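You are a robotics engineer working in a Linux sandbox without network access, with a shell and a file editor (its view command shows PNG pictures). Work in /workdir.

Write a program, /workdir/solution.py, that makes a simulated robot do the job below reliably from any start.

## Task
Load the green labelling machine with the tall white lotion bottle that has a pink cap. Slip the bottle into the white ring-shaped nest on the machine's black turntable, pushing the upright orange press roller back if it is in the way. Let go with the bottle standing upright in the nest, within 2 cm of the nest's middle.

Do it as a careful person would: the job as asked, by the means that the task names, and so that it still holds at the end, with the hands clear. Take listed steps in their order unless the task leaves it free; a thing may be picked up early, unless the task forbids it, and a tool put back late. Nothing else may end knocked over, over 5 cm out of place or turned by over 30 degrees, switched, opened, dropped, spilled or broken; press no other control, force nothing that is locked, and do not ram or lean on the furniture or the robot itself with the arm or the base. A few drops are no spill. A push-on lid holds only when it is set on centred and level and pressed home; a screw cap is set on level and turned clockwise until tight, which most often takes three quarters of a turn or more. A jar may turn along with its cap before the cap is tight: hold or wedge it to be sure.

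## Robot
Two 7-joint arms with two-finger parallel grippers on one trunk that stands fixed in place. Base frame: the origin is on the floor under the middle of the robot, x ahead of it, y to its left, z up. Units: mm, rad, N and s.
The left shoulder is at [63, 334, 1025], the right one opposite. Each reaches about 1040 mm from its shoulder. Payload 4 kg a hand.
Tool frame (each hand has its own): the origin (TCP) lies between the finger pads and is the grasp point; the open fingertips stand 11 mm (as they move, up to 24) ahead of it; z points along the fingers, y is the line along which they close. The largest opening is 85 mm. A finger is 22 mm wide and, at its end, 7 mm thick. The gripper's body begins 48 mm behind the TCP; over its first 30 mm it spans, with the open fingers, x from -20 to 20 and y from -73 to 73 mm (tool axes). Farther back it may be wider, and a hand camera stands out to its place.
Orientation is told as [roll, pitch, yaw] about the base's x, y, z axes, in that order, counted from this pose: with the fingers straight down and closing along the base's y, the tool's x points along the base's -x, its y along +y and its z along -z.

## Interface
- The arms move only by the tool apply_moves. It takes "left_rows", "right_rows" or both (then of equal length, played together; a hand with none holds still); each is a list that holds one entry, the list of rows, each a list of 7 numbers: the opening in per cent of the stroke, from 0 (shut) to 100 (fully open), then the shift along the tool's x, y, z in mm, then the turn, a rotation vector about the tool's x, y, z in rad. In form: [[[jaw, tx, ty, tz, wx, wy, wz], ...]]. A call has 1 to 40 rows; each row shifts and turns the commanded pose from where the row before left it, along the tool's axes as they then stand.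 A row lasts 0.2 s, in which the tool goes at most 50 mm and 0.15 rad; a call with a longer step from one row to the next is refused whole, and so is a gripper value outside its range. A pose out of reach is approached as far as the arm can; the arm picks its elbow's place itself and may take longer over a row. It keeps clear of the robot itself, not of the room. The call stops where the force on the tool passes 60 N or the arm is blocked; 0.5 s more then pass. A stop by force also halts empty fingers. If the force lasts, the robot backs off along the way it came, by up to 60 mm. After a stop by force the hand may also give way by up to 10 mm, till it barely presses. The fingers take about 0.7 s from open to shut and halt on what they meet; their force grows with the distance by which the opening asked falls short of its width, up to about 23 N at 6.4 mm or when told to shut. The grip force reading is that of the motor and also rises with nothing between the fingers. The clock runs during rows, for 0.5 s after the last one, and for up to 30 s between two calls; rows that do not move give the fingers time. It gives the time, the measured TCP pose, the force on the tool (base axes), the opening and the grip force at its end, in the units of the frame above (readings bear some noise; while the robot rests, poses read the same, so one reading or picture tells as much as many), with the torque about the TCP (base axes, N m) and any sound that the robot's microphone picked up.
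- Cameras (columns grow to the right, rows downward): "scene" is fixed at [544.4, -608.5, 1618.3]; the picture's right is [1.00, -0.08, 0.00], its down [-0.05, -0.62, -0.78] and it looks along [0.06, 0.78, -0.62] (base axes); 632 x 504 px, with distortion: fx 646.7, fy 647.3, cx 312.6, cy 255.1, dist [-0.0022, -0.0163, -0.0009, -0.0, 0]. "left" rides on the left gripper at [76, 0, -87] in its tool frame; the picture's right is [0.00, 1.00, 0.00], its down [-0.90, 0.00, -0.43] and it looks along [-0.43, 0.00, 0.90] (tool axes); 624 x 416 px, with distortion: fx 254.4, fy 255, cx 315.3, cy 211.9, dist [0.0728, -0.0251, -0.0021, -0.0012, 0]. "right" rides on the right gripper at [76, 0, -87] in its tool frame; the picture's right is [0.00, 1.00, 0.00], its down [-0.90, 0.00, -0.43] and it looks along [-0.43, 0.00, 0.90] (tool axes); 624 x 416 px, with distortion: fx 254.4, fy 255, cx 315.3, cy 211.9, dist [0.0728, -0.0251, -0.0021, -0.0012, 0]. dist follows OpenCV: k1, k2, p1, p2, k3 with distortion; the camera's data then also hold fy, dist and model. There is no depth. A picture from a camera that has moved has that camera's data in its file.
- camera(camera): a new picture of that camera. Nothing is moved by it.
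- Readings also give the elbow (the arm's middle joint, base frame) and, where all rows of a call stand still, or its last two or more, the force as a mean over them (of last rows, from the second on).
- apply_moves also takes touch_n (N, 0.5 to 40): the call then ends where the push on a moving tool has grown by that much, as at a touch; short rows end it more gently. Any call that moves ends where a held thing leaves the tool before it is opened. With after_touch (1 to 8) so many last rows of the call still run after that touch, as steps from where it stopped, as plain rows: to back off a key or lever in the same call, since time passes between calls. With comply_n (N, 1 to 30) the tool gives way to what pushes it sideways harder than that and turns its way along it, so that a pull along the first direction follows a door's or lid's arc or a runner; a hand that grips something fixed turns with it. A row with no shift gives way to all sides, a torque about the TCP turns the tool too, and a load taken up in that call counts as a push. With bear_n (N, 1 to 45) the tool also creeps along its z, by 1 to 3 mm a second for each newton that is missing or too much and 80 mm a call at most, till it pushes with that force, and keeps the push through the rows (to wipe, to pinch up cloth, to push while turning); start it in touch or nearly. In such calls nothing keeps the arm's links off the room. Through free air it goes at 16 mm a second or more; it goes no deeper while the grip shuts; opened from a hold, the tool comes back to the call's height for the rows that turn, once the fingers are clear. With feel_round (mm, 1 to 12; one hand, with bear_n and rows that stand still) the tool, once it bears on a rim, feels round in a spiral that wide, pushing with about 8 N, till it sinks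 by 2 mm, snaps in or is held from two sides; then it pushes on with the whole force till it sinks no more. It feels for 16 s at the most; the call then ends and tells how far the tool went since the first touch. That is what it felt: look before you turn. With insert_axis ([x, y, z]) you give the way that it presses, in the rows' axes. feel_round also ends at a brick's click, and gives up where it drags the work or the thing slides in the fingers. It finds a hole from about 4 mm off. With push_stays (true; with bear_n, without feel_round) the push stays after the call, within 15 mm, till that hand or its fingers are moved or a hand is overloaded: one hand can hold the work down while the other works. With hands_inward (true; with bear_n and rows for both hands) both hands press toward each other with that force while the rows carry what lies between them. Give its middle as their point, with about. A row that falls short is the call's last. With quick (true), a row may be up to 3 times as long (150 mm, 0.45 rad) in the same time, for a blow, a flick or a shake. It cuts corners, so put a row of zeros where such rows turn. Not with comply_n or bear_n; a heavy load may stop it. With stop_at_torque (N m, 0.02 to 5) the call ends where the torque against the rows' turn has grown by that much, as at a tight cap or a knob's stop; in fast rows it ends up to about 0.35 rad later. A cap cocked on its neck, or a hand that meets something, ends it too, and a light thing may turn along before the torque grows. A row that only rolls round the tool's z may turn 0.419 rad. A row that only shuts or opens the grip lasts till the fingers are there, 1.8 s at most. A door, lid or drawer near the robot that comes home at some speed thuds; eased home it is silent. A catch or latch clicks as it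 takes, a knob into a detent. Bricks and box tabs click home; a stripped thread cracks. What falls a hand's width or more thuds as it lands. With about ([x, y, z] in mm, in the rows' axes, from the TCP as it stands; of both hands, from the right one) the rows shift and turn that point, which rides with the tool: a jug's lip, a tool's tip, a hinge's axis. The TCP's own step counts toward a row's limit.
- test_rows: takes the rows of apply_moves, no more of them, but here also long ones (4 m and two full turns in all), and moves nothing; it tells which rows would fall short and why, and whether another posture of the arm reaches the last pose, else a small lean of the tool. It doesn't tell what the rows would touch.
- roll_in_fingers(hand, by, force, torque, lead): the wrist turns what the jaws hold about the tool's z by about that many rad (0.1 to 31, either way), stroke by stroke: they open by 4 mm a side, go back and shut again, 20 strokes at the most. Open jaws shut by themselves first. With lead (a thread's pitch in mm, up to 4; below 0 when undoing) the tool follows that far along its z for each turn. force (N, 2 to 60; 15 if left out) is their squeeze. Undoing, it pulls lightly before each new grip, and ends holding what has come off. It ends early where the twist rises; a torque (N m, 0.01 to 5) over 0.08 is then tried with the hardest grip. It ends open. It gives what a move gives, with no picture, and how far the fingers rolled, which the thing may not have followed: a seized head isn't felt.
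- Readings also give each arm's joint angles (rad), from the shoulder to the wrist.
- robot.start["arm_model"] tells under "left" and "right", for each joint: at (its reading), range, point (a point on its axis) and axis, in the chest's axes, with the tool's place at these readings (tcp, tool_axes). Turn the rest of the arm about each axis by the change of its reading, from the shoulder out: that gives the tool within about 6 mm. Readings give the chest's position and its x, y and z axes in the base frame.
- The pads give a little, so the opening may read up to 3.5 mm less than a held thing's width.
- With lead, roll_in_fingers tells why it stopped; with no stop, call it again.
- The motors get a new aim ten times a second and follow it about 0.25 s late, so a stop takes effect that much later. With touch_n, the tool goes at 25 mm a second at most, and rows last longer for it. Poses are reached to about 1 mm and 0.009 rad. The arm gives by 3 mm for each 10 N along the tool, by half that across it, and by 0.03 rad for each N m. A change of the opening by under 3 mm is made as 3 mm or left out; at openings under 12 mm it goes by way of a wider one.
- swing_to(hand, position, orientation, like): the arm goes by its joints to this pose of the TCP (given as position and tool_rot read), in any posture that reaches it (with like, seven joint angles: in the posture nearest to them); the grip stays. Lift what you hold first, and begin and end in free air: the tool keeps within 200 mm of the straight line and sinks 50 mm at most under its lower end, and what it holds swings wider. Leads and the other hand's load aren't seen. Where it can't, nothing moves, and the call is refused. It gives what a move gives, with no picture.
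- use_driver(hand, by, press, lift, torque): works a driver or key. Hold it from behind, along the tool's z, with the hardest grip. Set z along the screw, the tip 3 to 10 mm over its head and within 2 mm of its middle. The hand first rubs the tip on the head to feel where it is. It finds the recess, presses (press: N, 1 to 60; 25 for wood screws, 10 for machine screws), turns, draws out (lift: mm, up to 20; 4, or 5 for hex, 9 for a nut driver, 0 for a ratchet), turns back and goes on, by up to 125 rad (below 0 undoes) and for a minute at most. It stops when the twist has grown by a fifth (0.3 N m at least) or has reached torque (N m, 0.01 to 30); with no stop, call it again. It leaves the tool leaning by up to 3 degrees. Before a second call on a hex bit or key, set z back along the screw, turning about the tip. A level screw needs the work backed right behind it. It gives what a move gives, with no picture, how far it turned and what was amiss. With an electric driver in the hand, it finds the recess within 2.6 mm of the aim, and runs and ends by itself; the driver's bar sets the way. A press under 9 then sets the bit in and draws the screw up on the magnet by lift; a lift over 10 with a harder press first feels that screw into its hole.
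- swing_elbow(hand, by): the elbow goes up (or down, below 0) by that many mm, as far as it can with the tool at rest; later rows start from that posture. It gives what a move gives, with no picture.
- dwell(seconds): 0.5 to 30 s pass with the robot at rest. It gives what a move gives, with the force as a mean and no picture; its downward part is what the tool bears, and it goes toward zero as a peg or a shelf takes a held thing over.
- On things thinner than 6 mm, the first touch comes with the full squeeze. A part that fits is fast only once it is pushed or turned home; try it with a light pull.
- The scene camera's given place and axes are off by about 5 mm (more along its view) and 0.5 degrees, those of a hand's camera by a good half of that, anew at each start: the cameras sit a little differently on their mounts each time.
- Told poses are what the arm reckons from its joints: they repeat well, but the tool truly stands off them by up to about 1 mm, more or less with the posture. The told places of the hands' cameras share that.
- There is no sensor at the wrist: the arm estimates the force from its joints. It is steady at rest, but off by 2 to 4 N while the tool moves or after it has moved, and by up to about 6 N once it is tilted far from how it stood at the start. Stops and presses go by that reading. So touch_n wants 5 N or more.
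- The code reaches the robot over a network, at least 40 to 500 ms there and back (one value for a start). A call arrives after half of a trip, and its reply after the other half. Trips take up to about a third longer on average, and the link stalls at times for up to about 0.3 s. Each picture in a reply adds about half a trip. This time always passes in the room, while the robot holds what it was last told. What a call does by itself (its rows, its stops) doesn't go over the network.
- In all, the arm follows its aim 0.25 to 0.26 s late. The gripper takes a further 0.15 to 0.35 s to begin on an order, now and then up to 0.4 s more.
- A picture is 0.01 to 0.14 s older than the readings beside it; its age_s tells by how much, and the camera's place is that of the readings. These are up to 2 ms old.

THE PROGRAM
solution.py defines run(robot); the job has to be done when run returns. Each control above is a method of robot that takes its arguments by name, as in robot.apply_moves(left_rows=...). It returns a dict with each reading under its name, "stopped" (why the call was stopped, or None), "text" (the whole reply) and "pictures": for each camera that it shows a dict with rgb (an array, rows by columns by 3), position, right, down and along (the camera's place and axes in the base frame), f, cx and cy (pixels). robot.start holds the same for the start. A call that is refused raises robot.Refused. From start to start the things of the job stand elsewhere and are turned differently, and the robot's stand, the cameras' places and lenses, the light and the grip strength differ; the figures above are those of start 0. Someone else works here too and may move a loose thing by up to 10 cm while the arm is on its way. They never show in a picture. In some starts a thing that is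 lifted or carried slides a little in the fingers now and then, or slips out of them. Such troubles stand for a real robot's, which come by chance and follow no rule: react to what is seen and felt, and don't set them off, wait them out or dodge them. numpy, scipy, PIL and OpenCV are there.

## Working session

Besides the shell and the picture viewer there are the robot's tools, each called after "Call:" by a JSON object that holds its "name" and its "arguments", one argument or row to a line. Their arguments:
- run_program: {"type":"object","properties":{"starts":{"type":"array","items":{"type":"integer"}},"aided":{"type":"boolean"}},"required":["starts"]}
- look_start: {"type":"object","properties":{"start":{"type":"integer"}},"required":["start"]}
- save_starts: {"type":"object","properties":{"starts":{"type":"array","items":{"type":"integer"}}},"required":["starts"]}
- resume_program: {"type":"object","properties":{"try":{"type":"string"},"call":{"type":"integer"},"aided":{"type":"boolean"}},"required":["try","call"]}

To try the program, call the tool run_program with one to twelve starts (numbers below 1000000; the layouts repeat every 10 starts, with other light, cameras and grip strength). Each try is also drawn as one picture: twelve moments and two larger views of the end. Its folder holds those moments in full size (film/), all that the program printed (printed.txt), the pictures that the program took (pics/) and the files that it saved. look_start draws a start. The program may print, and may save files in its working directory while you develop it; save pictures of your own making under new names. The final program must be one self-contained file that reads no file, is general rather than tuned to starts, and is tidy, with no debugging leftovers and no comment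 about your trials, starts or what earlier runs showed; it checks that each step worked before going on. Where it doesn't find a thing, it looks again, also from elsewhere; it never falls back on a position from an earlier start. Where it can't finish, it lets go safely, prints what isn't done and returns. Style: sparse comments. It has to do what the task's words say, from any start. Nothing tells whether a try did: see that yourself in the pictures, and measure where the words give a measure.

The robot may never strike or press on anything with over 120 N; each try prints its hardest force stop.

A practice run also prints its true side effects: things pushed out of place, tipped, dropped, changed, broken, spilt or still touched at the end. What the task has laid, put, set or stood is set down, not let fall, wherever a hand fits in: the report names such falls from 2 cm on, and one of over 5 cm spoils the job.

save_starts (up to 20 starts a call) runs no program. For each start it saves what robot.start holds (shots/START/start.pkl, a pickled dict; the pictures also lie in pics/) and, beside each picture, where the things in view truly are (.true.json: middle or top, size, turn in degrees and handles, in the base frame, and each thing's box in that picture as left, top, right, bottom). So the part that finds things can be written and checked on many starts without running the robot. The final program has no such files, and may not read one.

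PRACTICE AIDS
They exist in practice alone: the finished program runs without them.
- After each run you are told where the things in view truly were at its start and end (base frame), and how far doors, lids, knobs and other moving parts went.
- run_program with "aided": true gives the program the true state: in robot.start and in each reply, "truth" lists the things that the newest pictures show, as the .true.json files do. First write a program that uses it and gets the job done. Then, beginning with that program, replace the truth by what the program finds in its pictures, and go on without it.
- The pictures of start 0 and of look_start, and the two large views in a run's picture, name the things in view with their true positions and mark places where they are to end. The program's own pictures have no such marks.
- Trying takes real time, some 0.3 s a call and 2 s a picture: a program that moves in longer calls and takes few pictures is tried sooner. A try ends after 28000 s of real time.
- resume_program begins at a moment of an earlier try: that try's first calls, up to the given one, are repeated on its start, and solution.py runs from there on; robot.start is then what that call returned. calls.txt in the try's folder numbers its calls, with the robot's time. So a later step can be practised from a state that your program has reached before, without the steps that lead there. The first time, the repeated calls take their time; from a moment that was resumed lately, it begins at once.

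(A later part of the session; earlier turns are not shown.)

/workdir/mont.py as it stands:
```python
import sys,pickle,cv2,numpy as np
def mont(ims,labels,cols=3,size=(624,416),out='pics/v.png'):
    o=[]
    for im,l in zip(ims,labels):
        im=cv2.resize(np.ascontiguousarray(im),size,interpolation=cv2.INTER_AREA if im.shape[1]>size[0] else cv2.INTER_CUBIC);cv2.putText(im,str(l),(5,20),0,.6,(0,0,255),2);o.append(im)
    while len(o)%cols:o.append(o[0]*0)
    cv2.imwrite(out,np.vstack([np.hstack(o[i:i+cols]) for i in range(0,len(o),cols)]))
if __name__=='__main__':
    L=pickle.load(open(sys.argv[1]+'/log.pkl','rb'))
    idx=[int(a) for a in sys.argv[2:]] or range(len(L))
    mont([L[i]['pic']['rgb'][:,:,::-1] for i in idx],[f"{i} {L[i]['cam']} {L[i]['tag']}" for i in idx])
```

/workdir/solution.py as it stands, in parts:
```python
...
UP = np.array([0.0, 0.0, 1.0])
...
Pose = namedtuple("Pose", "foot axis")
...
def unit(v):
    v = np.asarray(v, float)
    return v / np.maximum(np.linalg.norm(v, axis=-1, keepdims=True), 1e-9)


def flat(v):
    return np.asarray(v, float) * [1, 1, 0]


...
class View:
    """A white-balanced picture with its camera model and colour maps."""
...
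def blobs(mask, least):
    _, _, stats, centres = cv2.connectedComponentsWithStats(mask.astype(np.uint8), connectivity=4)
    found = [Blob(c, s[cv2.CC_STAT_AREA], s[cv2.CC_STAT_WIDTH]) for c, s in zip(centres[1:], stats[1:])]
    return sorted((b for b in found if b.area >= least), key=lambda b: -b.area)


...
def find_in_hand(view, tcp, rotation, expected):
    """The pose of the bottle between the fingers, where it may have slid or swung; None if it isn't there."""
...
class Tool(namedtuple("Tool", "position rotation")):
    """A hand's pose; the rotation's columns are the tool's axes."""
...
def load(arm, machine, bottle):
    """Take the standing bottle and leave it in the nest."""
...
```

```bash
cd /workdir && cp solution.py good_022.py && cmp solution.py runs/022_start4410/solution.py && echo same; cat > t21.py <<'E'
import glob,json,cv2,numpy as np
from solution import *
from mont import mont
ims=[];labs=[]
C=np.array([[0,1,0],unit([-.9,0,-.43]),unit([-.43,0,.9])])
for d in sorted(glob.glob('runs/022_*'),key=lambda s:int(s.split('start')[1])):
    fs=sorted(glob.glob(d+'/pics/*.png'))[3:]; out=[]
    for f in fs[:-1]:
        j=json.load(open(f[:-3]+'json')); j['rgb']=cv2.imread(f)[:,:,::-1]; v=View(j)
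        bl=blobs(v.pink>.35,2000)
        if not bl: continue
        R=v.axes.T@C; tool=Tool(v.origin-R@[76,0,-87],R)
        b=find_in_hand(v,*tool,Pose(tool.position-83*UP+5*unit(flat(tool.along)),UP))
        if b is not None: out.append(round((tool.position-b.foot)@b.axis))
    print(d.split('start')[1],out)
    ims.append(cv2.imread(fs[-1])); labs.append(d.split('start')[1])
mont(ims,labs,cols=4,size=(390,260))
E
python t21.py
```

```text
same
4410 [56, 82, 83, 84, 84, 84, 84, 84, 84, 84, 84, 84, 84, 88]
5521 [81, 82, 82, 82, 53, 82, 83, 114, 114, 115, 114, 114, 115, 114, 114, 117]
6632 [82, 83, 83, 83, 83, 83, 83, 83, 83, 83, 83, 83, 83]
7743 [56, 84, 85, 85, 85, 85, 85, 85, 85, 84, 84, 85, 84]
8854 [57, 82, 83, 83, 83, 83, 83, 83, 83, 83, 83, 83]
9965 [81, 82, 83, 83, 82, 82, 82, 82, 82, 82, 82]
10076 [54, 82, 82, 82, 83, 82, 82, 83, 82, 82, 82, 82, 82]
11187 [53, 83, 84, 84, 90, 91, 90, 90, 90, 90, 90, 90]
12298 [96, 97, 97, 97, 85, 97, 97, 97, 97, 97, 97, 97, 97, 97]
13309 [84, 84, 84, 84, 84, 84, 84, 84, 84, 84, 84]
14411 [83, 84, 84, 84, 83, 84, 84, 83, 84, 84, 84]
15526 [55, 82, 83, 83, 83, 82, 83, 83, 83, 82, 82, 82, 82]
```

View /workdir/pics/v.png

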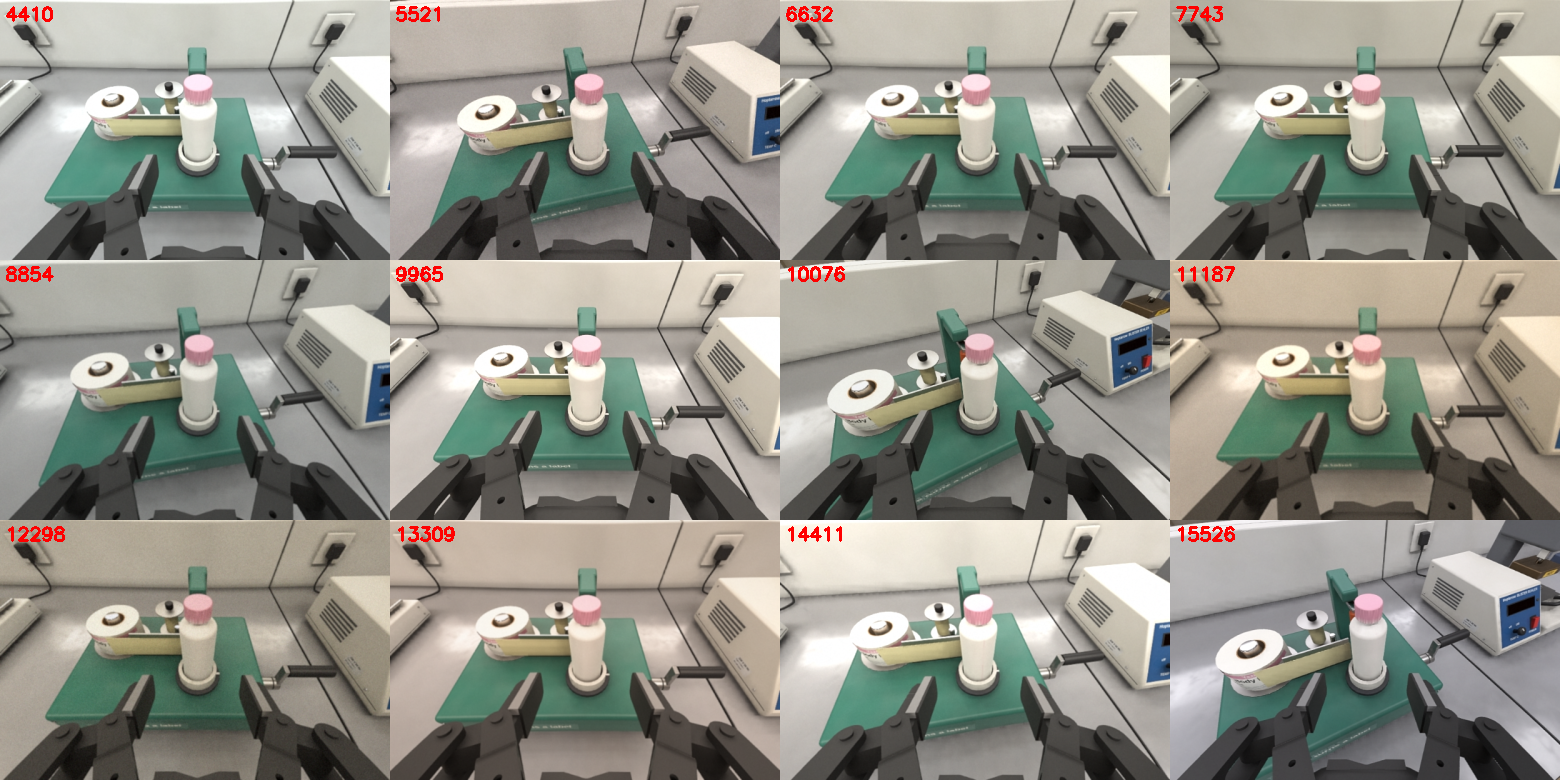

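View /workdir/runs/022_start5521/film.png

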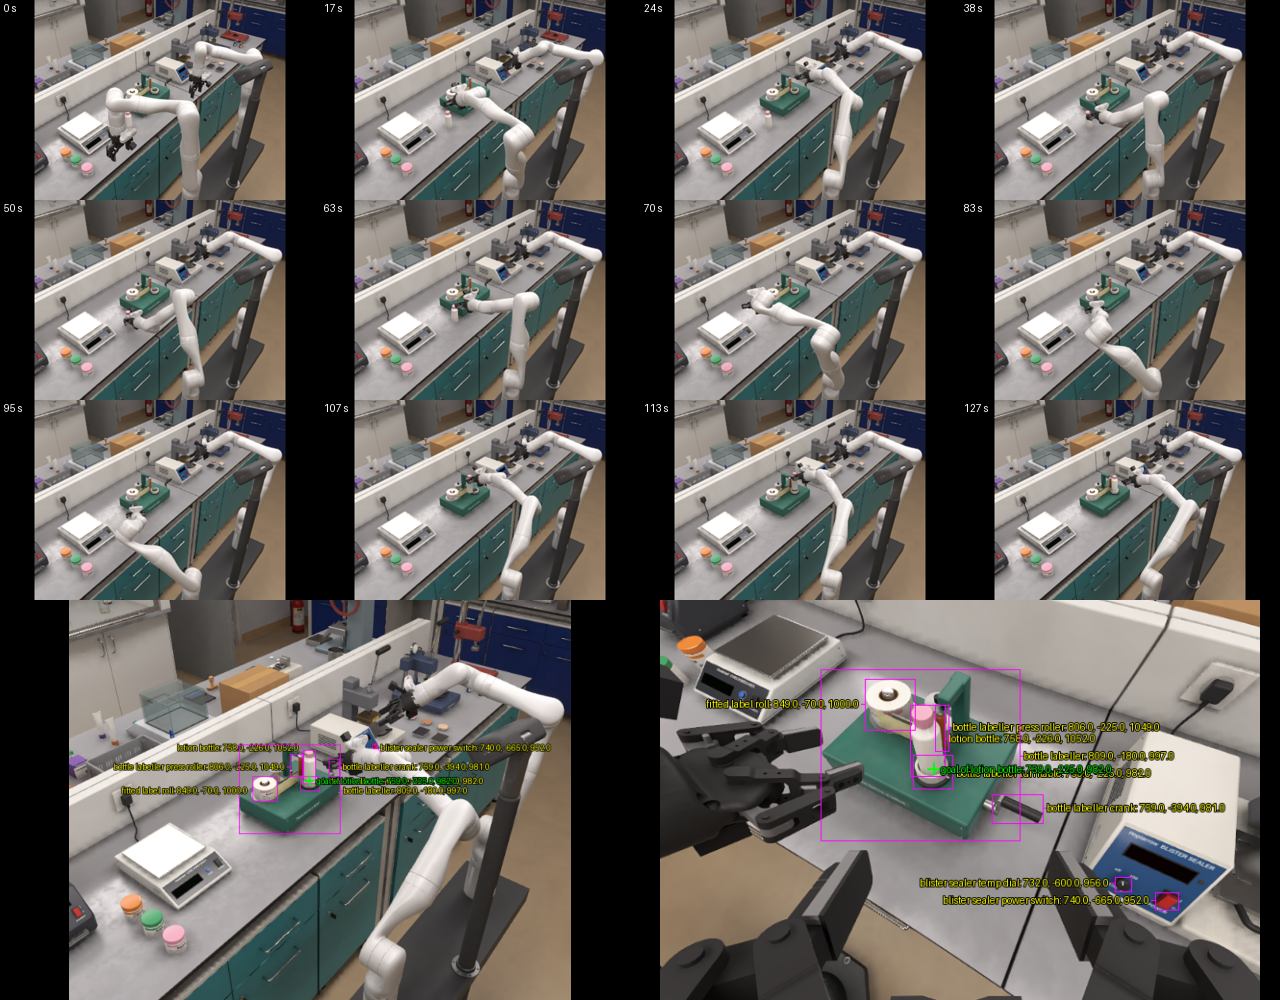

